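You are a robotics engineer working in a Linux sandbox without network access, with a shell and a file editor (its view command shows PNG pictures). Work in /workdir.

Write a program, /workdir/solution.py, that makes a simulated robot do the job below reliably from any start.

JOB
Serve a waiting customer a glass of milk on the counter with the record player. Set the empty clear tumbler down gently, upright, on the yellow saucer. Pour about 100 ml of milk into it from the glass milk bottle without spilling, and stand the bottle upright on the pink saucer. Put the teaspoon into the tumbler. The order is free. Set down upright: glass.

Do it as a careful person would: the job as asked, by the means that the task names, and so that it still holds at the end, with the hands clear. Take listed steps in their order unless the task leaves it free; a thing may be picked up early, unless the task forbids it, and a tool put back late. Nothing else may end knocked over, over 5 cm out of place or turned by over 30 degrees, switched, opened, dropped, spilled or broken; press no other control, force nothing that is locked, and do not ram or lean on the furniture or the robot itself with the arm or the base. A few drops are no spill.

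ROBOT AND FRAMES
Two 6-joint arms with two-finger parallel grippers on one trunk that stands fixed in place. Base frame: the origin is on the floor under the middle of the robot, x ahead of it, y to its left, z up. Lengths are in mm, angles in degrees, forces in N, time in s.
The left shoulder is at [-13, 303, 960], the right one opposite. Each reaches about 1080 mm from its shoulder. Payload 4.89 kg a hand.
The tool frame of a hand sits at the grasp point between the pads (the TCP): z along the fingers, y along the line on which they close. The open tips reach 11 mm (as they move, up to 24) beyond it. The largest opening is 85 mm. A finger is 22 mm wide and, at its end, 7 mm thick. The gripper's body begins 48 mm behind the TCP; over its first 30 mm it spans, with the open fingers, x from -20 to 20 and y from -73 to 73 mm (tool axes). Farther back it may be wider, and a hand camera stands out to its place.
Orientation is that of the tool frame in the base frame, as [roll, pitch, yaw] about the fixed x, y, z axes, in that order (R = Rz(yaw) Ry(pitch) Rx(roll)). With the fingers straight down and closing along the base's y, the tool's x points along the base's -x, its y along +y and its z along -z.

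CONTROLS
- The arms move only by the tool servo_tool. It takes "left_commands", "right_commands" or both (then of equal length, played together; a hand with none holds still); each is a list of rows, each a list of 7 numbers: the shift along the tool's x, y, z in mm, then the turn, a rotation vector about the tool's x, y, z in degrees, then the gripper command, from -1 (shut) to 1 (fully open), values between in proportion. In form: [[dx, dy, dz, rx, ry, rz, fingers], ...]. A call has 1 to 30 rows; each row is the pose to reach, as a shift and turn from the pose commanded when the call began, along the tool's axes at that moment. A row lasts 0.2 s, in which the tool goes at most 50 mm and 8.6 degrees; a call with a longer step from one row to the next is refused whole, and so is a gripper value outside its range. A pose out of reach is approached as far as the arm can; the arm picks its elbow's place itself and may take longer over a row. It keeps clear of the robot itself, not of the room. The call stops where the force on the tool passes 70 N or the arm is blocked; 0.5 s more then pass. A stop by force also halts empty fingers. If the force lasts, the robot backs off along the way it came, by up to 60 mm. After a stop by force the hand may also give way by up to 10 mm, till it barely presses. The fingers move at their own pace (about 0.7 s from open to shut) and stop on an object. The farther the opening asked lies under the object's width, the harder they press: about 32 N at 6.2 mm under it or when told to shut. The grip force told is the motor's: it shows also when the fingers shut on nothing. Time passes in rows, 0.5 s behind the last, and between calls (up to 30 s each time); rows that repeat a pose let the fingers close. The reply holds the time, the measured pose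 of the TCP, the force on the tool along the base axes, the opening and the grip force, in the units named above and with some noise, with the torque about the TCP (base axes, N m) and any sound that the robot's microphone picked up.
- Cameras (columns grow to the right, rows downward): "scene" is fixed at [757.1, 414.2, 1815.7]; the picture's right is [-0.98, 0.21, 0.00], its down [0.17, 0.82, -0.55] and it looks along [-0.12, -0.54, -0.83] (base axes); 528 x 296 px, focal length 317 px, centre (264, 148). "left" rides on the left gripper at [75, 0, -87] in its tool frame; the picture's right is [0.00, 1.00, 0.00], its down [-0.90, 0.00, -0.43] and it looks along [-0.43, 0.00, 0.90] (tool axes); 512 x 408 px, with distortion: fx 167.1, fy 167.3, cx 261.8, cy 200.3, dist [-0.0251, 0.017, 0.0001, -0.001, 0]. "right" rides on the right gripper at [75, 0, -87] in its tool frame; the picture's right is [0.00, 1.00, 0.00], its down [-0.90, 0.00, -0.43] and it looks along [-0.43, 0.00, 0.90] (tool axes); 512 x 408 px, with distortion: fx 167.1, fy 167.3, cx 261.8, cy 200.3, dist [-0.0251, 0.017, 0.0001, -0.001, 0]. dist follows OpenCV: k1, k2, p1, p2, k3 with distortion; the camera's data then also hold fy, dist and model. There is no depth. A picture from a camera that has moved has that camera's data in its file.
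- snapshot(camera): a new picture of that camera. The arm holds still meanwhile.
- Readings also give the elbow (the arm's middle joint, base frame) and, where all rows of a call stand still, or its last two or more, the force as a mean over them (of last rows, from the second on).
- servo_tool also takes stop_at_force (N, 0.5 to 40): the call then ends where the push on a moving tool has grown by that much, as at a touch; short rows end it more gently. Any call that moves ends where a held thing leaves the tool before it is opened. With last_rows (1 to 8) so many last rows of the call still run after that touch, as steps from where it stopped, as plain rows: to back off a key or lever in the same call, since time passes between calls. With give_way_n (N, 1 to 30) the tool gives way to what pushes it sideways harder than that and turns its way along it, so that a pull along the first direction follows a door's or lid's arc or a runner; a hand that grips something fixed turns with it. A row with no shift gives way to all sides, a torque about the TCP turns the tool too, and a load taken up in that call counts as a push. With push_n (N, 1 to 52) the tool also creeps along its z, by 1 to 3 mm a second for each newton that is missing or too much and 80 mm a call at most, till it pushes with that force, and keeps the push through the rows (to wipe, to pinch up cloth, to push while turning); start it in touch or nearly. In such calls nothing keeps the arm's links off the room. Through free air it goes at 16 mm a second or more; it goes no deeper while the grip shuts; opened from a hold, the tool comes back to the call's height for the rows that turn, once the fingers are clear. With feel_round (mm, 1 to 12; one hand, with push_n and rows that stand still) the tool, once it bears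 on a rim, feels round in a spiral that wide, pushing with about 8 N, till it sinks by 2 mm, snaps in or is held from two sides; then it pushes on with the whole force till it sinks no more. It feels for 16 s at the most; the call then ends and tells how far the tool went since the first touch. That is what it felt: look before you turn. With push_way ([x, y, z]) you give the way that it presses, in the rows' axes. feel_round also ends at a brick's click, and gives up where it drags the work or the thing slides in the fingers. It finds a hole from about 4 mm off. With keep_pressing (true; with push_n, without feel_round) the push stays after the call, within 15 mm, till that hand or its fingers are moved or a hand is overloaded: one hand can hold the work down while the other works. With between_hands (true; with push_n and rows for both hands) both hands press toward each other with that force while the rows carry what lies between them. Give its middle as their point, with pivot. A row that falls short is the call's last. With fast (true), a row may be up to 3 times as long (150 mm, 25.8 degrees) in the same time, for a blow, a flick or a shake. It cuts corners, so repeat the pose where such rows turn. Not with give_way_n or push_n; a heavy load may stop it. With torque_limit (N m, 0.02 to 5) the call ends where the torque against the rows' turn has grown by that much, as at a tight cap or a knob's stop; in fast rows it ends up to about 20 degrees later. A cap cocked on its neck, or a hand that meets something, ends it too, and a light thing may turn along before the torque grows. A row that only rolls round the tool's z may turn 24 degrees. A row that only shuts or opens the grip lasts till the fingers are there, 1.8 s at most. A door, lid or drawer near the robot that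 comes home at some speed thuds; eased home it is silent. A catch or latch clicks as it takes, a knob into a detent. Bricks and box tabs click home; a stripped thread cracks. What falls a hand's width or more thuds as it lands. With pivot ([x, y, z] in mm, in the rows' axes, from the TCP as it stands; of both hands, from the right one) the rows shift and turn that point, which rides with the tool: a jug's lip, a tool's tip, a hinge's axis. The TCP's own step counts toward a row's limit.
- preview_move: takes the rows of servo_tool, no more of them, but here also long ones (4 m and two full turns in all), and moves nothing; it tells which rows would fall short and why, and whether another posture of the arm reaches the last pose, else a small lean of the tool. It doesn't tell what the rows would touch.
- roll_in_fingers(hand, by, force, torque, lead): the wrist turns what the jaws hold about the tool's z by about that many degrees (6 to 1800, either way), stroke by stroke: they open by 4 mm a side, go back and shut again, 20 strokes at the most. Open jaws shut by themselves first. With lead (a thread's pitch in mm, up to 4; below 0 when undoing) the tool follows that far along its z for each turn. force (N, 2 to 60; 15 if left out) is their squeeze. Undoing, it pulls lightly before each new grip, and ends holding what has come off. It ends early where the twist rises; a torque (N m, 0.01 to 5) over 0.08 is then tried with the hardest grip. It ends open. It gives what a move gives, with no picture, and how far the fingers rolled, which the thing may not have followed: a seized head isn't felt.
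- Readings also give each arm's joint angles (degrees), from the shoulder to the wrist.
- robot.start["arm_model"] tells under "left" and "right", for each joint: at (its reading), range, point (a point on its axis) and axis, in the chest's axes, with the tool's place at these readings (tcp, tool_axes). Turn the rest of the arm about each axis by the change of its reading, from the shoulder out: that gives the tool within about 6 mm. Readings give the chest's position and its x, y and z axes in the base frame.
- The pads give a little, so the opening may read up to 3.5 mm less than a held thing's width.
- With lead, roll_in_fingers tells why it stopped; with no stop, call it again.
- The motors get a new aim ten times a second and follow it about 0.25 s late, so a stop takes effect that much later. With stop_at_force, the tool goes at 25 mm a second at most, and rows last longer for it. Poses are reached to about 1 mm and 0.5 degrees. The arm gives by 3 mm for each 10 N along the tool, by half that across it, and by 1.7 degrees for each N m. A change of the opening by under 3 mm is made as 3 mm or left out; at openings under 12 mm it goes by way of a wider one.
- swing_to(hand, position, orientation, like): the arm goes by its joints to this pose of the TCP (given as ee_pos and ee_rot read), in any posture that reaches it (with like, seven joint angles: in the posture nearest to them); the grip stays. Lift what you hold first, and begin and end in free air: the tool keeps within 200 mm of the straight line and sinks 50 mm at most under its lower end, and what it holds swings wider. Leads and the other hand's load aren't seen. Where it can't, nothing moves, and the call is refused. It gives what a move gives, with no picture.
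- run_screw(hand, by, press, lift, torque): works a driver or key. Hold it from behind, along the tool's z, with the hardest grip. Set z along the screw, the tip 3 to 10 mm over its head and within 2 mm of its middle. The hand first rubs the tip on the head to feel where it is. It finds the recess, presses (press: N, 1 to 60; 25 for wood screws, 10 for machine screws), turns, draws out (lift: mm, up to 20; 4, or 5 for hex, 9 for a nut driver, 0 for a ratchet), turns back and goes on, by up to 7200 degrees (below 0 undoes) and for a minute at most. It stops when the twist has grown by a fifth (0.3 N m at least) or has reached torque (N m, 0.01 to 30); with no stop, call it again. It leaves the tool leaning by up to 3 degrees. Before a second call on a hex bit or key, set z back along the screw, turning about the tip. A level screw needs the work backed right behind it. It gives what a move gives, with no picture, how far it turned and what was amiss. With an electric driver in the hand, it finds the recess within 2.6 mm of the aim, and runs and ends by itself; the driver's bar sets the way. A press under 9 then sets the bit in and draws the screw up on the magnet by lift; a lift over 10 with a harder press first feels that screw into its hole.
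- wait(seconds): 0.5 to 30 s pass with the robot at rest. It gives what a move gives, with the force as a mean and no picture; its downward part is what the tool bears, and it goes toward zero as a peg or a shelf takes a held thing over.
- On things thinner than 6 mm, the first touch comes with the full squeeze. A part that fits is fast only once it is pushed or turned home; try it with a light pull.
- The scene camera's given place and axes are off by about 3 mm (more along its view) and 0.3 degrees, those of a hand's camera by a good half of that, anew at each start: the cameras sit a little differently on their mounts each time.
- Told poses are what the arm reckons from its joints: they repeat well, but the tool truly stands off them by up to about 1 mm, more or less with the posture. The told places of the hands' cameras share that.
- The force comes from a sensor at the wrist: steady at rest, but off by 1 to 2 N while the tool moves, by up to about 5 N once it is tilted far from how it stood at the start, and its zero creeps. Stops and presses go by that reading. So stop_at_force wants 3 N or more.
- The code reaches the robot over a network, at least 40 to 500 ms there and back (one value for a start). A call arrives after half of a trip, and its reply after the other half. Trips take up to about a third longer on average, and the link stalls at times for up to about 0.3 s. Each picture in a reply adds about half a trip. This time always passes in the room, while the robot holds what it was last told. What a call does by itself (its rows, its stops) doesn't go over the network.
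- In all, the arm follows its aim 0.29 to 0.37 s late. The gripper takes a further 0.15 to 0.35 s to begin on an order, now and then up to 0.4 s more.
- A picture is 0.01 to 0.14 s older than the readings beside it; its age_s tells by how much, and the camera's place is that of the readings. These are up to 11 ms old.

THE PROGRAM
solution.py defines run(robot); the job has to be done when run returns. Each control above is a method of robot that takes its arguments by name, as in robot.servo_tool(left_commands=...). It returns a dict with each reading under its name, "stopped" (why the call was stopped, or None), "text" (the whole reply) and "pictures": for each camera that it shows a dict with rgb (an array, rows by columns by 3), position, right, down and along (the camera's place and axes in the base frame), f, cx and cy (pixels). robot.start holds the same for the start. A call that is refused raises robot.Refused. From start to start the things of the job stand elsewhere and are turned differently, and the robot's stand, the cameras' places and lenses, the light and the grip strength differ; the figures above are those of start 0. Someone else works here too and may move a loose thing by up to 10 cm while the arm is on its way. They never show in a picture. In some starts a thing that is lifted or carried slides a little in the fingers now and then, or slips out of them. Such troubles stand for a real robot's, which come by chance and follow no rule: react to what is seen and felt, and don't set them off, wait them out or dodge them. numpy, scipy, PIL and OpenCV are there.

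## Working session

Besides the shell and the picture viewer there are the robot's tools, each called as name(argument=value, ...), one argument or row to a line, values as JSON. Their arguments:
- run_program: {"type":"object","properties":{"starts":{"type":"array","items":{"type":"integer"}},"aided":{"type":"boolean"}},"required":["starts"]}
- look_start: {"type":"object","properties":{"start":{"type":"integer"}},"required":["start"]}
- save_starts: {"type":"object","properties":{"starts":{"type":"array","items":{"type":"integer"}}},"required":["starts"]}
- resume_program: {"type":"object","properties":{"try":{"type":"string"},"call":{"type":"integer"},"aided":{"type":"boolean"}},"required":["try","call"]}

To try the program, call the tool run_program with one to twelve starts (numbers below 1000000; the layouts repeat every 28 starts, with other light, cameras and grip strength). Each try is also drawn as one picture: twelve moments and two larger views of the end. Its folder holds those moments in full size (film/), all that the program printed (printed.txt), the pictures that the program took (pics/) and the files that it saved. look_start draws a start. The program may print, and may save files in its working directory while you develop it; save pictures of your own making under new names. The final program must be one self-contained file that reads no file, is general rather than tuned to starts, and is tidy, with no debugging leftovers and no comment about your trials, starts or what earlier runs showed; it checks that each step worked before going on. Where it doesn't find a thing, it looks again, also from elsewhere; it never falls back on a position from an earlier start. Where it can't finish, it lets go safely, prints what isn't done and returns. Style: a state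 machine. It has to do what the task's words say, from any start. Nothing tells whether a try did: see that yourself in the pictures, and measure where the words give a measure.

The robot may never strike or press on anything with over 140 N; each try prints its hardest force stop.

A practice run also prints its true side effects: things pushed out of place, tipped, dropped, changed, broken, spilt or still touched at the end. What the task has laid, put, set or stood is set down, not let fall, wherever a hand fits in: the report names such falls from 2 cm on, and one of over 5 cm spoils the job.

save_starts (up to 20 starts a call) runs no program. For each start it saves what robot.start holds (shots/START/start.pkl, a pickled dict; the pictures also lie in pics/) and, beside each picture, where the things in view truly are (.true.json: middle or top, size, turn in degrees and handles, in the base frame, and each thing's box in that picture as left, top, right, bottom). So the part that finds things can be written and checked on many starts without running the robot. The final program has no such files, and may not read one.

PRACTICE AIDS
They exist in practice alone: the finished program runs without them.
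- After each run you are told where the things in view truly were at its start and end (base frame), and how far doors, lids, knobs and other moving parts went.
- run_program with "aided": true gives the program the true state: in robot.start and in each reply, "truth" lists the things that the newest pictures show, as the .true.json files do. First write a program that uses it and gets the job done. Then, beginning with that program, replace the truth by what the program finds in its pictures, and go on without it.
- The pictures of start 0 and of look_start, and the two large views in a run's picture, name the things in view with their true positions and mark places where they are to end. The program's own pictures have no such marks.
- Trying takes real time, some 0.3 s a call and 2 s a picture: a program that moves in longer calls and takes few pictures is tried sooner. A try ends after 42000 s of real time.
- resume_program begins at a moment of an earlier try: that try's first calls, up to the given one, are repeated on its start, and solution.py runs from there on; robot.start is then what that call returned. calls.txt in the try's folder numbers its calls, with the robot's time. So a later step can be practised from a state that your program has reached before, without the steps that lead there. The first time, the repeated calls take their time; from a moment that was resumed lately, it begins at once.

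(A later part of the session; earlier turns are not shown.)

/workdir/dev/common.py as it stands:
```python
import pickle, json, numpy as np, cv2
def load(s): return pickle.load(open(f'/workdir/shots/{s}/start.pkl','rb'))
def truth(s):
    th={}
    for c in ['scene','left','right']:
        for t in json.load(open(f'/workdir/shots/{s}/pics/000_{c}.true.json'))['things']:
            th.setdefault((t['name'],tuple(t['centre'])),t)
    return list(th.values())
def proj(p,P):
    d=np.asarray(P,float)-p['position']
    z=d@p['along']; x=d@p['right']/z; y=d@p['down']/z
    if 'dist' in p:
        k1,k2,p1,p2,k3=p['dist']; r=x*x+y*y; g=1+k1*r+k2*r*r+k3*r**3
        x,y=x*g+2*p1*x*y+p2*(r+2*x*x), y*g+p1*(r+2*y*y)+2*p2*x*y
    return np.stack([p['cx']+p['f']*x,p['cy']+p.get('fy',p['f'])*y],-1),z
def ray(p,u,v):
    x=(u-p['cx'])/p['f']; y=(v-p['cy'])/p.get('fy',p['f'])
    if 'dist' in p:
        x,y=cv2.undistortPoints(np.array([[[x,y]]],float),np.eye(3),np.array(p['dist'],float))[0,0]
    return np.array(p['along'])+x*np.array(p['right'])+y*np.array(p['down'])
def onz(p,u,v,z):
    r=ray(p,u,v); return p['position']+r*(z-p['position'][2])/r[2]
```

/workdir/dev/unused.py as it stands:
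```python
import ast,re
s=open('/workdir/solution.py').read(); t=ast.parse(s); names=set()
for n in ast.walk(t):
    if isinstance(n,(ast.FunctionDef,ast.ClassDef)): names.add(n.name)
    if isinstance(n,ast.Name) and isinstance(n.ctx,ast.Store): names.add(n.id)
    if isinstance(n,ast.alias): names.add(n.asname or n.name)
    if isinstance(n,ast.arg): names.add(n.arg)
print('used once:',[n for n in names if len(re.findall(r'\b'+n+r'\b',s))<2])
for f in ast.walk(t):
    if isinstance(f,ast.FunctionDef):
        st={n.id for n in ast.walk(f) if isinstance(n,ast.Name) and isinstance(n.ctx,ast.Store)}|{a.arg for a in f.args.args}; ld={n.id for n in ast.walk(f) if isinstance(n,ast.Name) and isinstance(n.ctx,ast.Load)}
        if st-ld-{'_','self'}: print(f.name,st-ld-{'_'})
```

resume_program(
  try="027_start14",
  call=40,
  aided=true,
)

```text
start 14: the program crashed; ended at 78 s after 0 calls; force stops 0; side effects: none; picture: runs/028_start14/film.png
truly, at the start (base frame, mm): glass middle [935.0, -111.0, 945.0], turned 88.0 degrees; saucer middle [640.0, -49.0, 907.0], turned -29.0 degrees; milk bottle middle [828.0, -79.0, 987.0], turned 171.0 degrees; saucer middle [630.0, 145.0, 907.0], turned 26.0 degrees; teaspoon middle [681.0, -266.0, 907.0], turned 168.0 degrees
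truly, at the end (base frame, mm): glass middle [935.0, -111.0, 945.0], turned 88.0 degrees; saucer middle [640.0, -49.0, 907.0], turned -29.0 degrees; milk bottle middle [828.0, -79.0, 987.0], turned 171.0 degrees; saucer middle [630.0, 145.0, 907.0], turned 26.0 degrees; teaspoon middle [809.0, -321.0, 907.0], turned 180.0 degrees; wine tap middle [885.0, 70.0, 1242.0], turned to 0.0 degrees (shut 0.0, open 55.0); record player power switch middle [723.0, -365.0, 975.0], turned to -0.0 degrees (shut 0.0, open 50.0)
truly, parts that move: record player power switch turns from 0 (shut) to 50 (open) degrees: -0 at the start, -0 to -0 on the way, -0 at the end; record platter turns from 0 (shut) to 360 (open) degrees: -0 at the start, -0 to -0 on the way, 0 at the end; record speed dial turns from 0 (shut) to 90 (open) degrees: 0 at the start, 0 to 0 on the way, 0 at the end; wine tap turns from 0 (shut) to 55 (open) degrees: 0 at the start, 0 to 0 on the way, 0 at the end; ribbon print button slides from 0 (shut) to 3 (open) mm: -0 at the start, -0 to -0 on the way, -0 at the end; wrapping fifth column first drawer slides from 0 (shut) to 408 (open) mm: 0 at the start, 0 to 0 on the way, 0 at the end; tone arm turns from 0 (shut) to 41 (open) degrees: 0 at the start, 0 to 0 on the way, 0 at the end; tone arm cue lever turns from 0 (shut) to 60 (open) degrees: 0.1 at the start, 0.1 to 0.1 on the way, 0.1 at the end
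Traceback (most recent call last):
  File "solution.py", line 2055, in run
    try: robot.job.run()
         ~~~~~~~~~~~~~^^
  File "solution.py", line 1475, in run
    state = state()
  File "solution.py", line 2042, in state
    s.say(n.upper()); r=getattr(Job,n)(s)
                        ~~~~~~~~~~~~~~^^^
  File "solution.py", line 1816, in find_room
    hand.camera_shift = camera_shift(self.view(hand.name, pictures[hand.name]), hand.pose)
                                                          ~~~~~~~~^^^^^^^^^^^
KeyError: 'right'
```

```bash
cd /workdir; grep -v "score \(yel\|pink\|bott\|fallen\|glass\)\|SURVEY" runs/028_start14/trace.txt | sed 's/counter.*| spoon/spoon/' | cut -c1-150
```

```text
[0 0 77s] FIND_ROOM
```

resume_program(
  try="027_start14",
  call=39,
  aided=true,
)

```text
start 14: the program ran to its end; ended at 151 s after 42 calls; force stops 0; side effects: none; picture: runs/029_start14/film.png
truly, at the start (base frame, mm): glass middle [935.0, -111.0, 945.0], turned 88.0 degrees; saucer middle [640.0, -49.0, 907.0], turned -29.0 degrees; milk bottle middle [828.0, -79.0, 987.0], turned 171.0 degrees; saucer middle [630.0, 145.0, 907.0], turned 26.0 degrees; teaspoon middle [681.0, -266.0, 907.0], turned 168.0 degrees
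truly, at the end (base frame, mm): glass middle [935.0, -111.0, 945.0], turned 88.0 degrees; saucer middle [640.0, -49.0, 907.0], turned -29.0 degrees; milk bottle middle [828.0, -79.0, 987.0], turned 171.0 degrees; saucer middle [630.0, 145.0, 907.0], turned 26.0 degrees; teaspoon middle [845.0, -283.0, 907.0], turned 174.0 degrees; wine tap middle [885.0, 70.0, 1242.0], turned to 0.0 degrees (shut 0.0, open 55.0); record player power switch middle [723.0, -365.0, 975.0], turned to -0.0 degrees (shut 0.0, open 50.0)
truly, parts that move: record player power switch turns from 0 (shut) to 50 (open) degrees: -0 at the start, -0 to -0 on the way, -0 at the end; record platter turns from 0 (shut) to 360 (open) degrees: -0 at the start, -0 to -0 on the way, 0 at the end; record speed dial turns from 0 (shut) to 90 (open) degrees: 0 at the start, 0 to 0 on the way, 0 at the end; wine tap turns from 0 (shut) to 55 (open) degrees: 0 at the start, 0 to 0 on the way, 0 at the end; ribbon print button slides from 0 (shut) to 3 (open) mm: -0 at the start, -0 to -0 on the way, -0 at the end; wrapping fifth column first drawer slides from 0 (shut) to 408 (open) mm: 0 at the start, 0 to 0 on the way, 0 at the end; tone arm turns from 0 (shut) to 41 (open) degrees: 0 at the start, 0 to 0 on the way, 0 at the end; tone arm cue lever turns from 0 (shut) to 60 (open) degrees: 0.1 at the start, 0.1 to 0.1 on the way, 0.1 at the end
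Not done: the tumbler isn't on the yellow saucer; only 0 ml of milk ar
```

```bash
cd /workdir; grep -v "score \(yel\|pink\|bott\|fallen\|glass\)\|SURVEY" runs/029_start14/trace.txt | sed 's/counter.*| spoon/spoon/' | cut -c1-150; grep -n '"spoon":' dev/src/20_see.py
```

```text
[4 4 78s] FIND_ROOM
    score spoon 0.52  
[21 16 92s]   spoon [ 820. -318.  906.] err [10.8  2.5]
  pinch [ 260. -390.  906.] [ 0.05043319 -0.49744999 -0.8660254 ]
[21 16 92s] SHIFT_SPOON
    score spoon 0.79  
[27 21 118s]   again off 8.0 spoon [ 813. -319.  906.] err [3.8 1.6]
    score spoon 0.79  
[30 23 120s]   again off 1.4 spoon [ 814. -318.  906.] err [4.8 2.6]
  MOVED 34 129.5 spoon [ 809. -321.  907.] [ 808. -315.  910.] 58 [797.5, -309.2, 928.8] ['set_opening', 'grip', 'draw_along', 'shift_spoon', 'state']
  MOVED 35 133.0 spoon [ 808. -315.  910.] [ 847. -283.  911.] 57 [835.9, -276.7, 929.7] ['draw_along', 'shift_spoon', 'state']
  MOVED 36 134.5 spoon [ 847. -283.  911.] [ 845. -283.  907.] 13 [835.9, -276.8, 929.7] ['set_opening', 'withdraw', 'draw_along', 'shift_spoon', 'sta
    score spoon 0.59  
[54 42 150s]   spoon [ 856. -279.  906.] err [10.9  4.4]
Not done: the tumbler isn't on the yellow saucer; only 0 ml of milk are poured; the bottle isn't on the pink saucer; the teaspoon isn't in the tumbler
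7:LEAST_SCORES = {"glass": 0.85, "bottle": 0.7, "spoon": 0.5, "yellow saucer": 0.75, "pink saucer": 0.75,
287:    if name == "spoon":
313:    if load.name == "spoon":
```

```bash
cd /workdir; echo rejected:; grep -H "score spoon [0-9].*REJ" runs/0[12]*/trace.txt | awk '{print $1,$4}' | sed 's/runs\///; s/\/trace.txt://' | tr '\n' ';'; echo; echo lowest accepted:; grep -H "score spoon [0-9]" runs/01[3-9]*/trace.txt runs/02*/trace.txt | grep -v REJ | awk '{print $4,$1}' | sort -n | head -14 | sed 's/runs\///; s/\/trace.txt://' | tr '\n' ';'; sed -n 1,16p dev/src/20_see.py
```

```text
rejected:
020_start18 0.45;024_start68 0.24;024_start68 0.21;024_start68 0.3;024_start68 0.24;024_start68 0.19;024_start68 0.33;024_start68 0.25;024_start68 0.19;024_start68 0.28;024_start68 0.24;024_start68 0.2;027_start14 0.49;
lowest accepted:
0.52 027_start14;0.52 029_start14;0.54 027_start14;0.57 027_start14;0.59 029_start14;0.62 025_start42;0.65 024_start73;0.66 025_start42;0.66 027_start26;0.67 026_start73;0.71 015_start42;0.71 015_start42;0.73 027_start26;0.74 024_start42;

# ---------------------------------------------------------------- seeing round things

MOST_SHIFT = 160.0               # how far from its last place a thing is looked for
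ON_SAUCER = 25.0                 # within this of its middle, a saucer shows all round the bottle's foot
LEAST_SCORES = {"glass": 0.85, "bottle": 0.7, "spoon": 0.5, "yellow saucer": 0.75, "pink saucer": 0.75,
                "fallen glass": 1.25, "held glass": 0.42, "held bottle": 0.55, "held spoon": 0.37,
                "milk in glass": 0.34, "milk in bottle": 0.29, "rising milk": 0.55, "spoon in glass": 0.27}


def sure(what, score, share=1.0):
    return score > share * LEAST_SCORES[what]


class Outline:
```

```bash
cd /workdir; grep -B9 -A4 "score spoon [0-9].*REJ" runs/020_start18/trace.txt | cut -c1-140; grep -c . runs/020_start18/trace.txt; grep "score spoon" runs/020_start18/trace.txt runs/021_start61/trace.txt runs/022_start61/trace.txt | cut -c1-80
```

```text
[4 4 231s] FIND_ROOM
[5 5 231s] SURVEY
    score yellow saucer 1.31  
    score pink saucer 1.36  
    score bottle 1.51  
    score fallen glass 1.0  REJECTED
    score glass 2.63  
    score spoon 0.45  REJECTED
[21 16 244s]   counter [561.1  70.2   0. ] -0.19 yellow saucer [752. -94. 900.] | pink saucer [649. 125. 900.] | bottle [651. 127. 907.] | g
[21 16 244s] CHECK_SPOON
    score spoon in glass 0.56  
    score spoon in glass 0.52  
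16
runs/020_start18/trace.txt:    score spoon 0.45  REJECTED
runs/020_start18/trace.txt:    score spoon in glass 0.56  
runs/020_start18/trace.txt:    score spoon in glass 0.52  
runs/020_start18/trace.txt:    score spoon in glass 0.26  REJECTED
runs/021_start61/trace.txt:    score spoon 0.75  
runs/021_start61/trace.txt:    score spoon 1.18  
runs/021_start61/trace.txt:    score spoon 1.17  
runs/021_start61/trace.txt:    score spoon in glass 0.33 0.75 
runs/021_start61/trace.txt:    score spoon in glass 0.42  
runs/021_start61/trace.txt:    score spoon in glass 0.41  
runs/021_start61/trace.txt:    score spoon in glass 0.32  
runs/022_start61/trace.txt:    score spoon in glass 0.16  REJECTED
runs/022_start61/trace.txt:    score spoon in glass 0.08  REJECTED
runs/022_start61/trace.txt:    score spoon in glass 0.19  REJECTED
```

```bash
cd /workdir/dev; export OMP_NUM_THREADS=1 OPENBLAS_NUM_THREADS=1; (python fake.py "[0]" "range(0,28)" > o0.txt 2>&1 &  python fake.py "[4]" "range(0,28)" > o1.txt 2>&1; wait); grep -c "OK " o0.txt o1.txt; grep -hv " OK " o0.txt o1.txt | cut -c1-300; grep -h "spoon:\|spoon_" o0.txt o1.txt | cut -c1-200; cat src/*.py > ../solution.py; python unused.py; awk 'length>115' ../solution.py; cp ../solution.py final_030.py; cp -r src src_bak_0103g; wc -l ../solution.py
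```

```text
o0.txt:28
o1.txt:28
used once: []
1966 ../solution.py
```

run_program(
  starts=[80,81,82,83,84,85,86,87,88,89,90,91],
)

```text
start 80: the program ran to its end; ended at 267 s after 120 calls; force stops 0; side effects: none; picture: runs/030_start80/film.png
truly, at the start (base frame, mm): glass middle [730.0, -227.0, 945.0], turned 62.0 degrees; saucer middle [640.0, -92.0, 907.0], turned -174.0 degrees; milk bottle middle [957.0, -135.0, 987.0], turned -21.0 degrees; saucer middle [625.0, 99.0, 907.0], turned -89.0 degrees; teaspoon middle [633.0, -370.0, 907.0], turned -80.0 degrees
truly, at the end (base frame, mm): glass middle [640.0, -95.0, 950.0], turned 76.0 degrees; saucer middle [640.0, -92.0, 907.0], turned -174.0 degrees; milk bottle middle [628.0, 100.0, 995.0], turned 5.0 degrees; saucer middle [625.0, 99.0, 907.0], turned -89.0 degrees; teaspoon middle [652.0, -89.0, 972.0], turned -163.0 degrees; wine tap middle [885.0, 20.0, 1242.0], turned to 0.0 degrees (shut 0.0, open 55.0)
truly, parts that move: record player power switch turns from 0 (shut) to 50 (open) degrees: -0 at the start, -0 to -0 on the way, -0 at the end; record platter turns from 0 (shut) to 360 (open) degrees: -0 at the start, -0 to -0 on the way, -0 at the end; record speed dial turns from 0 (shut) to 90 (open) degrees: 0 at the start, 0 to 0 on the way, 0 at the end; wine tap turns from 0 (shut) to 55 (open) degrees: 0 at the start, 0 to 0 on the way, 0 at the end; ribbon print button slides from 0 (shut) to 3 (open) mm: -0 at the start, -0 to -0 on the way, -0 at the end; ribbon printer power switch turns from 0 (shut) to 50 (open) degrees: -0 at the start, -0 to -0 on the way, -0 at the end; tag pad button slides from 0 (shut) to 3 (open) mm: -0 at the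 start, -0 to -0 on the way, -0 at the end; wrapping fifth column first drawer slides from 0 (shut) to 408 (open) mm: 0 at the start, 0 to 0 on the way, 0 at the end
Served, with 106 ml of milk.

start 81: the program ran to its end; ended at 397 s after 171 calls; force stops 0; side effects: none; picture: runs/030_start81/film.png
truly, at the start (base frame, mm): glass middle [765.0, -236.0, 945.0], turned -81.0 degrees; saucer middle [695.0, -32.0, 907.0], turned -13.0 degrees; milk bottle middle [1000.0, -107.0, 987.0], turned 48.0 degrees; saucer middle [647.0, 136.0, 907.0], turned 79.0 degrees; teaspoon middle [615.0, -265.0, 907.0], turned -76.0 degrees; record player power switch middle [723.0, -365.0, 975.0], turned to -0.0 degrees (shut 0.0, open 50.0)
truly, at the end (base frame, mm): glass middle [696.0, -32.0, 950.0], turned -61.0 degrees; saucer middle [695.0, -32.0, 907.0], turned -13.0 degrees; milk bottle middle [647.0, 136.0, 994.0], turned 80.0 degrees; saucer middle [647.0, 136.0, 907.0], turned 79.0 degrees; teaspoon middle [709.0, -28.0, 972.0], turned -163.0 degrees; wine tap middle [885.0, 70.0, 1242.0], turned to 0.0 degrees (shut 0.0, open 55.0)
truly, parts that move: record player power switch turns from 0 (shut) to 50 (open) degrees: -0 at the start, -0 to -0 on the way, -0 at the end; record platter turns from 0 (shut) to 360 (open) degrees: -0 at the start, -0 to -0 on the way, -0 at the end; record speed dial turns from 0 (shut) to 90 (open) degrees: 0 at the start, 0 to 0 on the way, 0 at the end; wine tap turns from 0 (shut) to 55 (open) degrees: 0 at the start, 0 to 0 on the way, 0 at the end; ribbon print button slides from 0 (shut) to 3 (open) mm: -0 at the start, -0 to -0 on the way, -0 at the end; wrapping fifth column first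 drawer slides from 0 (shut) to 408 (open) mm: 0 at the start, 0 to 0 on the way, 0 at the end; ribbon printer power switch turns from 0 (shut) to 50 (open) degrees: -0 at the start, -0 to -0 on the way, -0 at the end; tag pad button slides from 0 (shut) to 3 (open) mm: -0 at the start, -0 to -0 on the way, -0 at the end
take_spoon: a move was stopped: stopped in row 5 (right hand): the held thing left the tool; the commanded pose is now the measured one
take_spoon: a move was stopped: stopped in row 6 (right hand): the held thing left the tool; the commanded pose is now the measured one
Served, with 95 ml of milk.

start 82: the program ran to its end; ended at 246 s after 116 calls; force stops 0; side effects: none; picture: runs/030_start82/film.png
truly, at the start (base frame, mm): glass middle [923.0, -102.0, 945.0], turned 89.0 degrees; saucer middle [705.0, -113.0, 907.0], turned -144.0 degrees; milk bottle middle [1030.0, -131.0, 987.0], turned 7.0 degrees; saucer middle [709.0, 96.0, 907.0], turned 118.0 degrees; teaspoon middle [665.0, -326.0, 907.0], turned 174.0 degrees; record player power switch middle [773.0, -415.0, 975.0], turned to -0.0 degrees (shut 0.0, open 50.0)
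truly, at the end (base frame, mm): glass middle [706.0, -115.0, 950.0], turned 94.0 degrees; saucer middle [705.0, -113.0, 907.0], turned -144.0 degrees; milk bottle middle [709.0, 96.0, 994.0], turned 25.0 degrees; saucer middle [709.0, 96.0, 907.0], turned 118.0 degrees; teaspoon middle [719.0, -112.0, 972.0], turned -166.0 degrees; record player power switch middle [773.0, -415.0, 975.0], turned to -0.0 degrees (shut 0.0, open 50.0); wine tap middle [935.0, 20.0, 1242.0], turned to 0.0 degrees (shut 0.0, open 55.0)
truly, parts that move: record player power switch turns from 0 (shut) to 50 (open) degrees: -0 at the start, -0 to -0 on the way, -0 at the end; record platter turns from 0 (shut) to 360 (open) degrees: -0 at the start, -0 to -0 on the way, -0 at the end; record speed dial turns from 0 (shut) to 90 (open) degrees: 0 at the start, 0 to 0 on the way, 0 at the end; wine tap turns from 0 (shut) to 55 (open) degrees: 0 at the start, 0 to 0 on the way, 0 at the end; ribbon print button slides from 0 (shut) to 3 (open) mm: -0 at the start, -0 to -0 on the way, -0 at the end; ribbon printer power switch turns from 0 (shut) to 50 (open) degrees: -0 at the start, -0 to -0 on the way, -0 at the end; tag pad button slides from 0 (shut) to 3 (open) mm: -0 at the start, -0 to -0 on the way, -0 at the end; wrapping fifth column first drawer slides from 0 (shut) to 408 (open) mm: 0 at the start, 0 to 0 on the way, 0 at the end
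Served, with 100 ml of milk.

start 83: the program ran to its end; ended at 218 s after 118 calls; force stops 0; side effects: none; picture: runs/030_start83/film.png
truly, at the start (base frame, mm): glass middle [877.0, -183.0, 945.0], turned -137.0 degrees; saucer middle [730.0, -1.0, 907.0], turned -96.0 degrees; milk bottle middle [1018.0, -100.0, 987.0], turned -168.0 degrees; saucer middle [668.0, 180.0, 907.0], turned 94.0 degrees; teaspoon middle [639.0, -294.0, 907.0], turned -92.0 degrees; record player power switch middle [773.0, -365.0, 975.0], turned to -0.0 degrees (shut 0.0, open 50.0)
truly, at the end (base frame, mm): glass middle [730.0, -3.0, 950.0], turned -120.0 degrees; saucer middle [730.0, -1.0, 907.0], turned -96.0 degrees; milk bottle middle [668.0, 180.0, 994.0], turned -141.0 degrees; saucer middle [668.0, 180.0, 907.0], turned 94.0 degrees; teaspoon middle [742.0, 2.0, 972.0], turned -158.0 degrees; wine tap middle [935.0, 70.0, 1242.0], turned to 0.0 degrees (shut 0.0, open 55.0)
truly, parts that move: record player power switch turns from 0 (shut) to 50 (open) degrees: -0 at the start, -0 to -0 on the way, -0 at the end; record platter turns from 0 (shut) to 360 (open) degrees: -0 at the start, -0 to -0 on the way, -0 at the end; record speed dial turns from 0 (shut) to 90 (open) degrees: 0 at the start, 0 to 0 on the way, 0 at the end; wine tap turns from 0 (shut) to 55 (open) degrees: 0 at the start, 0 to 0 on the way, 0 at the end; ribbon print button slides from 0 (shut) to 3 (open) mm: -0 at the start, -0 to -0 on the way, -0 at the end; tag pad button slides from 0 (shut) to 3 (open) mm: -0 at the start, -0 to -0 on the way, -0 at the end; ribbon printer power switch turns from 0 (shut) to 50 (open) degrees: -0 at the start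, -0 to -0 on the way, -0 at the end; wrapping fifth column first drawer slides from 0 (shut) to 408 (open) mm: 0 at the start, 0 to 0 on the way, 0 at the end
Served, with 98 ml of milk.

start 84: the program ran to its end; ended at 213 s after 117 calls; force stops 0; side effects: none; picture: runs/030_start84/film.png
truly, at the start (base frame, mm): glass middle [1003.0, -235.0, 945.0], turned -122.0 degrees; saucer middle [632.0, -45.0, 907.0], turned -163.0 degrees; milk bottle middle [776.0, -144.0, 987.0], turned -19.0 degrees; saucer middle [686.0, 123.0, 907.0], turned -108.0 degrees; teaspoon middle [612.0, -281.0, 907.0], turned 109.0 degrees
truly, at the end (base frame, mm): glass middle [632.0, -44.0, 950.0], turned -100.0 degrees; saucer middle [632.0, -45.0, 907.0], turned -163.0 degrees; milk bottle middle [686.0, 123.0, 994.0], turned -15.0 degrees; saucer middle [686.0, 123.0, 907.0], turned -108.0 degrees; teaspoon middle [644.0, -38.0, 972.0], turned -155.0 degrees; record player power switch middle [723.0, -365.0, 975.0], turned to -0.0 degrees (shut 0.0, open 50.0); wine tap middle [885.0, 70.0, 1242.0], turned to 0.0 degrees (shut 0.0, open 55.0)
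truly, parts that move: record player power switch turns from 0 (shut) to 50 (open) degrees: -0 at the start, -0 to -0 on the way, -0 at the end; record platter turns from 0 (shut) to 360 (open) degrees: -0 at the start, -0 to -0 on the way, -0 at the end; record speed dial turns from 0 (shut) to 90 (open) degrees: 0 at the start, 0 to 0 on the way, 0 at the end; wine tap turns from 0 (shut) to 55 (open) degrees: 0 at the start, 0 to 0 on the way, 0 at the end; ribbon print button slides from 0 (shut) to 3 (open) mm: -0 at the start, -0 to -0 on the way, -0 at the end; ribbon printer power switch turns from 0 (shut) to 50 (open) degrees: -0 at the start, -0 to -0 on the way, -0 at the end; tag pad button slides from 0 (shut) to 3 (open) mm: -0 at the start, -0 to -0 on the way, -0 at the end; wrapping fifth column first drawer slides from 0 (shut) to 408 (open) mm: 0 at the start, 0 to 0 on the way, 0 at the end
Served, with 103 ml of milk.

start 85: the program ran to its end; ended at 227 s after 120 calls; force stops 0; side effects: none; picture: runs/030_start85/film.png
truly, at the start (base frame, mm): glass middle [969.0, -247.0, 945.0], turned 11.0 degrees; saucer middle [757.0, -69.0, 907.0], turned 24.0 degrees; milk bottle middle [1084.0, -249.0, 987.0], turned 19.0 degrees; saucer middle [660.0, 142.0, 907.0], turned 118.0 degrees; teaspoon middle [672.0, -195.0, 907.0], turned 8.0 degrees; record player power switch middle [723.0, -365.0, 975.0], turned to -0.0 degrees (shut 0.0, open 50.0); wine tap middle [885.0, 70.0, 1242.0], turned to 0.0 degrees (shut 0.0, open 55.0)
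truly, at the end (base frame, mm): glass middle [757.0, -71.0, 950.0], turned 25.0 degrees; saucer middle [757.0, -69.0, 907.0], turned 24.0 degrees; milk bottle middle [660.0, 142.0, 994.0], turned 53.0 degrees; saucer middle [660.0, 142.0, 907.0], turned 118.0 degrees; teaspoon middle [771.0, -65.0, 975.0], turned 175.0 degrees; wine tap middle [885.0, 70.0, 1242.0], turned to 0.0 degrees (shut 0.0, open 55.0); record player power switch middle [723.0, -365.0, 975.0], turned to -0.0 degrees (shut 0.0, open 50.0)
truly, parts that move: record player power switch turns from 0 (shut) to 50 (open) degrees: -0 at the start, -0 to -0 on the way, -0 at the end; wine tap turns from 0 (shut) to 55 (open) degrees: 0 at the start, 0 to 0 on the way, 0 at the end; record platter turns from 0 (shut) to 360 (open) degrees: -0 at the start, -0 to -0 on the way, -0 at the end; record speed dial turns from 0 (shut) to 90 (open) degrees: 0 at the start, 0 to 0 on the way, 0 at the end; ribbon print button slides from 0 (shut) to 3 (open) mm: -0 at the start, -0 to -0 on the way, -0 at the end; wrapping fifth column first drawer slides from 0 (shut) to 408 (open) mm: 0 at the start, 0 to 0 on the way, 0 at the end; ribbon printer power switch turns from 0 (shut) to 50 (open) degrees: -0 at the start, -0 to -0 on the way, -0 at the end; tag pad button slides from 0 (shut) to 3 (open) mm: -0 at the start, -0 to -0 on the way, -0 at the end
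Served, with 107 ml of milk.

start 86: the program ran to its end; ended at 362 s after 181 calls; force stops 0; side effects: none; picture: runs/030_start86/film.png
truly, at the start (base frame, mm): glass middle [896.0, -142.0, 945.0], turned 31.0 degrees; saucer middle [693.0, -89.0, 907.0], turned -105.0 degrees; milk bottle middle [1020.0, -88.0, 987.0], turned -105.0 degrees; saucer middle [710.0, 129.0, 907.0], turned -171.0 degrees; teaspoon middle [670.0, -274.0, 907.0], turned 72.0 degrees; record player power switch middle [773.0, -365.0, 975.0], turned to -0.0 degrees (shut 0.0, open 50.0)
truly, at the end (base frame, mm): glass middle [694.0, -90.0, 950.0], turned 43.0 degrees; saucer middle [693.0, -89.0, 907.0], turned -105.0 degrees; milk bottle middle [710.0, 129.0, 994.0], turned -99.0 degrees; saucer middle [710.0, 129.0, 907.0], turned -171.0 degrees; teaspoon middle [706.0, -86.0, 972.0], turned -161.0 degrees; record player power switch middle [773.0, -365.0, 975.0], turned to -0.0 degrees (shut 0.0, open 50.0); wine tap middle [935.0, 70.0, 1242.0], turned to 0.0 degrees (shut 0.0, open 55.0)
truly, parts that move: record player power switch turns from 0 (shut) to 50 (open) degrees: -0 at the start, -0 to -0 on the way, -0 at the end; record platter turns from 0 (shut) to 360 (open) degrees: -0 at the start, -0 to -0 on the way, -0 at the end; record speed dial turns from 0 (shut) to 90 (open) degrees: 0 at the start, 0 to 0 on the way, 0 at the end; wine tap turns from 0 (shut) to 55 (open) degrees: 0 at the start, 0 to 0 on the way, 0 at the end; ribbon print button slides from 0 (shut) to 3 (open) mm: -0 at the start, -0 to -0 on the way, -0 at the end; tone arm turns from 0 (shut) to 41 (open) degrees: 0 at the start, 0 to 0 on the way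, 0 at the end; ribbon printer power switch turns from 0 (shut) to 50 (open) degrees: -0 at the start, -0 to -0 on the way, -0 at the end; tag pad button slides from 0 (shut) to 3 (open) mm: -0 at the start, -0 to -0 on the way, -0 at the end
take_glass: the glass has slid in the fingers
take_bottle: the bottle has slid in the fingers
Served, with 100 ml of milk.

start 87: the program ran to its end; ended at 229 s after 119 calls; force stops 0; side effects: none; picture: runs/030_start87/film.png
truly, at the start (base frame, mm): glass middle [945.0, -298.0, 945.0], turned 4.0 degrees; saucer middle [644.0, -83.0, 907.0], turned 157.0 degrees; milk bottle middle [1091.0, -190.0, 988.0], turned 144.0 degrees; saucer middle [629.0, 86.0, 907.0], turned -108.0 degrees; teaspoon middle [749.0, -292.0, 907.0], turned -91.0 degrees
truly, at the end (base frame, mm): glass middle [645.0, -84.0, 950.0], turned 26.0 degrees; saucer middle [644.0, -83.0, 907.0], turned 157.0 degrees; milk bottle middle [629.0, 86.0, 994.0], turned 161.0 degrees; saucer middle [629.0, 86.0, 907.0], turned -107.0 degrees; teaspoon middle [657.0, -79.0, 972.0], turned -161.0 degrees; wine tap middle [885.0, 20.0, 1242.0], turned to 0.0 degrees (shut 0.0, open 55.0); record player power switch middle [723.0, -415.0, 975.0], turned to -0.0 degrees (shut 0.0, open 50.0)
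truly, parts that move: record player power switch turns from 0 (shut) to 50 (open) degrees: -0 at the start, -0 to -0 on the way, -0 at the end; record platter turns from 0 (shut) to 360 (open) degrees: -0 at the start, -0 to -0 on the way, -0 at the end; record speed dial turns from 0 (shut) to 90 (open) degrees: 0 at the start, 0 to 0 on the way, 0 at the end; wine tap turns from 0 (shut) to 55 (open) degrees: 0 at the start, 0 to 0 on the way, 0 at the end; ribbon print button slides from 0 (shut) to 3 (open) mm: -0 at the start, -0 to -0 on the way, -0 at the end; wrapping fifth column first drawer slides from 0 (shut) to 408 (open) mm: 0 at the start, 0 to 0 on the way, 0 at the end; ribbon printer power switch turns from 0 (shut) to 50 (open) degrees: -0 at the start, -0 to -0 on the way, -0 at the end; tag pad button slides from 0 (shut) to 3 (open) mm: -0 at the start, -0 to -0 on the way, -0 at the end
Served, with 102 ml of milk.

start 88: the program ran to its end; ended at 216 s after 121 calls; force stops 0; side effects: none; picture: runs/030_start88/film.png
truly, at the start (base frame, mm): glass middle [883.0, -137.0, 945.0], turned 98.0 degrees; saucer middle [694.0, -143.0, 907.0], turned 17.0 degrees; milk bottle middle [1070.0, -128.0, 987.0], turned -14.0 degrees; saucer middle [706.0, 111.0, 907.0], turned -88.0 degrees; teaspoon middle [646.0, -424.0, 907.0], turned 78.0 degrees
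truly, at the end (base frame, mm): glass middle [694.0, -142.0, 950.0], turned 99.0 degrees; saucer middle [694.0, -143.0, 907.0], turned 17.0 degrees; milk bottle middle [706.0, 111.0, 994.0], turned -6.0 degrees; saucer middle [706.0, 111.0, 907.0], turned -88.0 degrees; teaspoon middle [707.0, -139.0, 972.0], turned -164.0 degrees; record player power switch middle [773.0, -365.0, 975.0], turned to -0.0 degrees (shut 0.0, open 50.0); wine tap middle [935.0, 70.0, 1242.0], turned to 0.0 degrees (shut 0.0, open 55.0)
truly, parts that move: record player power switch turns from 0 (shut) to 50 (open) degrees: -0 at the start, -0 to -0 on the way, -0 at the end; record platter turns from 0 (shut) to 360 (open) degrees: -0 at the start, -0 to -0 on the way, -0 at the end; record speed dial turns from 0 (shut) to 90 (open) degrees: 0 at the start, 0 to 0 on the way, 0 at the end; wine tap turns from 0 (shut) to 55 (open) degrees: 0 at the start, 0 to 0 on the way, 0 at the end; ribbon print button slides from 0 (shut) to 3 (open) mm: -0 at the start, -0 to -0 on the way, -0 at the end; ribbon printer power switch turns from 0 (shut) to 50 (open) degrees: -0 at the start, -0 to -0 on the way, -0 at the end; tag pad button slides from 0 (shut) to 3 (open) mm: -0 at the start, -0 to -0 on the way, -0 at the end; tone arm turns from 0 (shut) to 41 (open) degrees: 0 at the start, 0 to 0 on the way, 0 at the end
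Served, with 105 ml of milk.

start 89: the program ran to its end; ended at 288 s after 127 calls; force stops 0; side effects: none; picture: runs/030_start89/film.png
truly, at the start (base frame, mm): glass middle [927.0, -257.0, 945.0], turned -113.0 degrees; saucer middle [723.0, -167.0, 907.0], turned 58.0 degrees; milk bottle middle [1066.0, -266.0, 987.0], turned 32.0 degrees; saucer middle [656.0, 120.0, 907.0], turned 25.0 degrees; teaspoon middle [614.0, -323.0, 907.0], turned -21.0 degrees
truly, at the end (base frame, mm): glass middle [724.0, -168.0, 950.0], turned -103.0 degrees; saucer middle [723.0, -167.0, 907.0], turned 59.0 degrees; milk bottle middle [656.0, 120.0, 994.0], turned 64.0 degrees; saucer middle [656.0, 120.0, 907.0], turned 25.0 degrees; teaspoon middle [737.0, -165.0, 972.0], turned -171.0 degrees; record player power switch middle [723.0, -365.0, 975.0], turned to -0.0 degrees (shut 0.0, open 50.0); wine tap middle [885.0, 70.0, 1242.0], turned to 0.0 degrees (shut 0.0, open 55.0)
truly, parts that move: record player power switch turns from 0 (shut) to 50 (open) degrees: -0 at the start, -0 to -0 on the way, -0 at the end; record platter turns from 0 (shut) to 360 (open) degrees: -0 at the start, -0 to -0 on the way, -0 at the end; record speed dial turns from 0 (shut) to 90 (open) degrees: 0 at the start, 0 to 0 on the way, 0 at the end; wine tap turns from 0 (shut) to 55 (open) degrees: 0 at the start, 0 to 0 on the way, 0 at the end; ribbon print button slides from 0 (shut) to 3 (open) mm: -0 at the start, -0 to -0 on the way, -0 at the end; wrapping fifth column first drawer slides from 0 (shut) to 408 (open) mm: 0 at the start, 0 to 0 on the way, 0 at the end; ribbon printer power switch turns from 0 (shut) to 50 (open) degrees: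 -0 at the start, -0 to -0 on the way, -0 at the end; tag pad button slides from 0 (shut) to 3 (open) mm: -0 at the start, -0 to -0 on the way, -0 at the end
Served, with 101 ml of milk.

start 90: the program ran to its end; ended at 216 s after 116 calls; force stops 0; side effects: none; picture: runs/030_start90/film.png
truly, at the start (base frame, mm): glass middle [809.0, -121.0, 945.0], turned 38.0 degrees; saucer middle [680.0, 0.0, 907.0], turned 0.0 degrees; milk bottle middle [1048.0, -139.0, 987.0], turned 141.0 degrees; saucer middle [647.0, 157.0, 907.0], turned 73.0 degrees; teaspoon middle [701.0, -142.0, 907.0], turned -119.0 degrees; record player power switch middle [723.0, -315.0, 975.0], turned to -0.0 degrees (shut 0.0, open 50.0); wine tap middle [885.0, 120.0, 1242.0], turned to 0.0 degrees (shut 0.0, open 55.0)
truly, at the end (base frame, mm): glass middle [680.0, -1.0, 950.0], turned 50.0 degrees; saucer middle [680.0, 0.0, 907.0], turned 0.0 degrees; milk bottle middle [647.0, 157.0, 994.0], turned 170.0 degrees; saucer middle [647.0, 157.0, 907.0], turned 73.0 degrees; teaspoon middle [693.0, 4.0, 972.0], turned -158.0 degrees; wine tap middle [885.0, 120.0, 1242.0], turned to 0.0 degrees (shut 0.0, open 55.0)
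truly, parts that move: record player power switch turns from 0 (shut) to 50 (open) degrees: -0 at the start, -0 to -0 on the way, -0 at the end; wine tap turns from 0 (shut) to 55 (open) degrees: 0 at the start, 0 to 0 on the way, 0 at the end; record platter turns from 0 (shut) to 360 (open) degrees: -0 at the start, -0 to -0 on the way, -0 at the end; record speed dial turns from 0 (shut) to 90 (open) degrees: 0 at the start, 0 to 0 on the way, 0 at the end; ribbon print button slides from 0 (shut) to 3 (open) mm: -0 at the start, -0 to -0 on the way, -0 at the end; ribbon printer power switch turns from 0 (shut) to 50 (open) degrees: -0 at the start, -0 to -0 on the way, -0 at the end; wrapping fifth column first drawer slides from 0 (shut) to 408 (open) mm: 0 at the start, 0 to 0 on the way, 0 at the end
Served, with 101 ml of milk.

start 91: the program ran to its end; ended at 262 s after 116 calls; force stops 0; side effects: none; picture: runs/030_start91/film.png
truly, at the start (base frame, mm): glass middle [867.0, -261.0, 945.0], turned 142.0 degrees; saucer middle [802.0, -86.0, 907.0], turned -144.0 degrees; milk bottle middle [974.0, -139.0, 987.0], turned 107.0 degrees; saucer middle [654.0, 170.0, 907.0], turned -10.0 degrees; teaspoon middle [635.0, -114.0, 907.0], turned 124.0 degrees
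truly, at the end (base frame, mm): glass middle [804.0, -88.0, 950.0], turned 155.0 degrees; saucer middle [802.0, -86.0, 907.0], turned -144.0 degrees; milk bottle middle [655.0, 170.0, 994.0], turned 110.0 degrees; saucer middle [654.0, 170.0, 907.0], turned -10.0 degrees; teaspoon middle [817.0, -86.0, 972.0], turned -167.0 degrees; wine tap middle [885.0, 70.0, 1242.0], turned to 0.0 degrees (shut 0.0, open 55.0)
truly, parts that move: record player power switch turns from 0 (shut) to 50 (open) degrees: -0 at the start, -0 to -0 on the way, -0 at the end; record platter turns from 0 (shut) to 360 (open) degrees: -0 at the start, -0 to -0 on the way, -0 at the end; record speed dial turns from 0 (shut) to 90 (open) degrees: 0 at the start, 0 to 0 on the way, 0 at the end; wine tap turns from 0 (shut) to 55 (open) degrees: 0 at the start, 0 to 0 on the way, 0 at the end; ribbon print button slides from 0 (shut) to 3 (open) mm: -0 at the start, -0 to -0 on the way, -0 at the end; wrapping fifth column first drawer slides from 0 (shut) to 408 (open) mm: 0 at the start, 0 to 0 on the way, 0 at the end; ribbon printer power switch turns from 0 (shut) to 50 (open) degrees: -0 at the start, -0 to -0 on the way, -0 at the end; tag pad button slides from 0 (shut) to 3 (open) mm: -0 at the start, -0 to -0 on the way, -0 at the end
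Served, with 103 ml of milk.
```

```bash
cd /workdir/dev; export OMP_NUM_THREADS=1 OPENBLAS_NUM_THREADS=1; cat measure.py; python measure.py 030 80,640,-95 81,696,-32 82,706,-115 83,730,-3 84,632,-44 85,757,-71 86,694,-90 87,645,-84 88,694,-142 89,724,-168 90,680,-1 91,804,-88
```

```text
from data import *
import json
def pic(path):
    d=json.load(open(path[:-3]+'json')); d['rgb']=cv2.imread(path)[:,:,::-1]; return d
def pose_of(d):
    C=np.array([d['right'],d['down'],d['along']]).T; R=C@np.linalg.inv(np.array([[0,1,0],[-CAMERA_AXIS[2],0,CAMERA_AXIS[0]],CAMERA_AXIS]).T); return Pose(np.array(d['position'])-R@CAMERA,R)
NOB=np.array([[0,0,0,1.]])
def right_views(run):
    fs=sorted(glob.glob(f'/workdir/runs/{run}/pics/*_right.png')); d=pic(fs[0]); sh=camera_shift(View(d,NOB),pose_of(d))
    def get(i,blockers=None):
        d=pic(fs[i]); P=pose_of(d); d['position']=d['position']+P.R@sh; return View(d,NOB if blockers is None else carry(hand_balls(blockers)[:-2],*P))
    return fs,get
if __name__=='__main__':
    ims=[]
    for a in sys.argv[2:]:
        s,x,y=a.split(','); fs,get=right_views(f'{sys.argv[1]}_start{s}'); g=standing([float(x),float(y),905]); o=[]
        for i in(-2,-1): v=get(i); m=milk_in('glass',v,g); o.append((m and round(m),round(float(SCORES[-1]),2)))
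        print(s,o); im=vis(v,2.5); 
        for ml,c in((80,(255,0,0)),(100,(0,255,0)),(120,(0,0,255))):
            h=level_of('glass',ml); dots(im,v,g.p+h*UP+ring(radius_of('glass',h)-2,120),c,2.5)
        u=(v.project(g.p[None]+60*UP)[0][0]*2.5).astype(int); im=np.pad(im,((300,300),(300,300),(0,0)))[u[1]+60:u[1]+560,u[0]+150:u[0]+450]; ims.append(label(im[::-1,::-1].copy(),s))
    sheet(ims,6)
80 [(112, 0.51), (117, 0.5)]
81 [(97, 0.5), (103, 0.44)]
82 [(100, 0.53), (106, 0.52)]
83 [(98, 0.46), (105, 0.48)]
84 [(104, 0.47), (110, 0.5)]
85 [(111, 0.54), (117, 0.52)]
86 [(98, 0.55), (102, 0.48)]
87 [(109, 0.51), (116, 0.51)]
88 [(107, 0.56), (113, 0.53)]
89 [(98, 0.54), (103, 0.5)]
90 [(99, 0.53), (104, 0.48)]
91 [(102, 0.49), (107, 0.53)]
```

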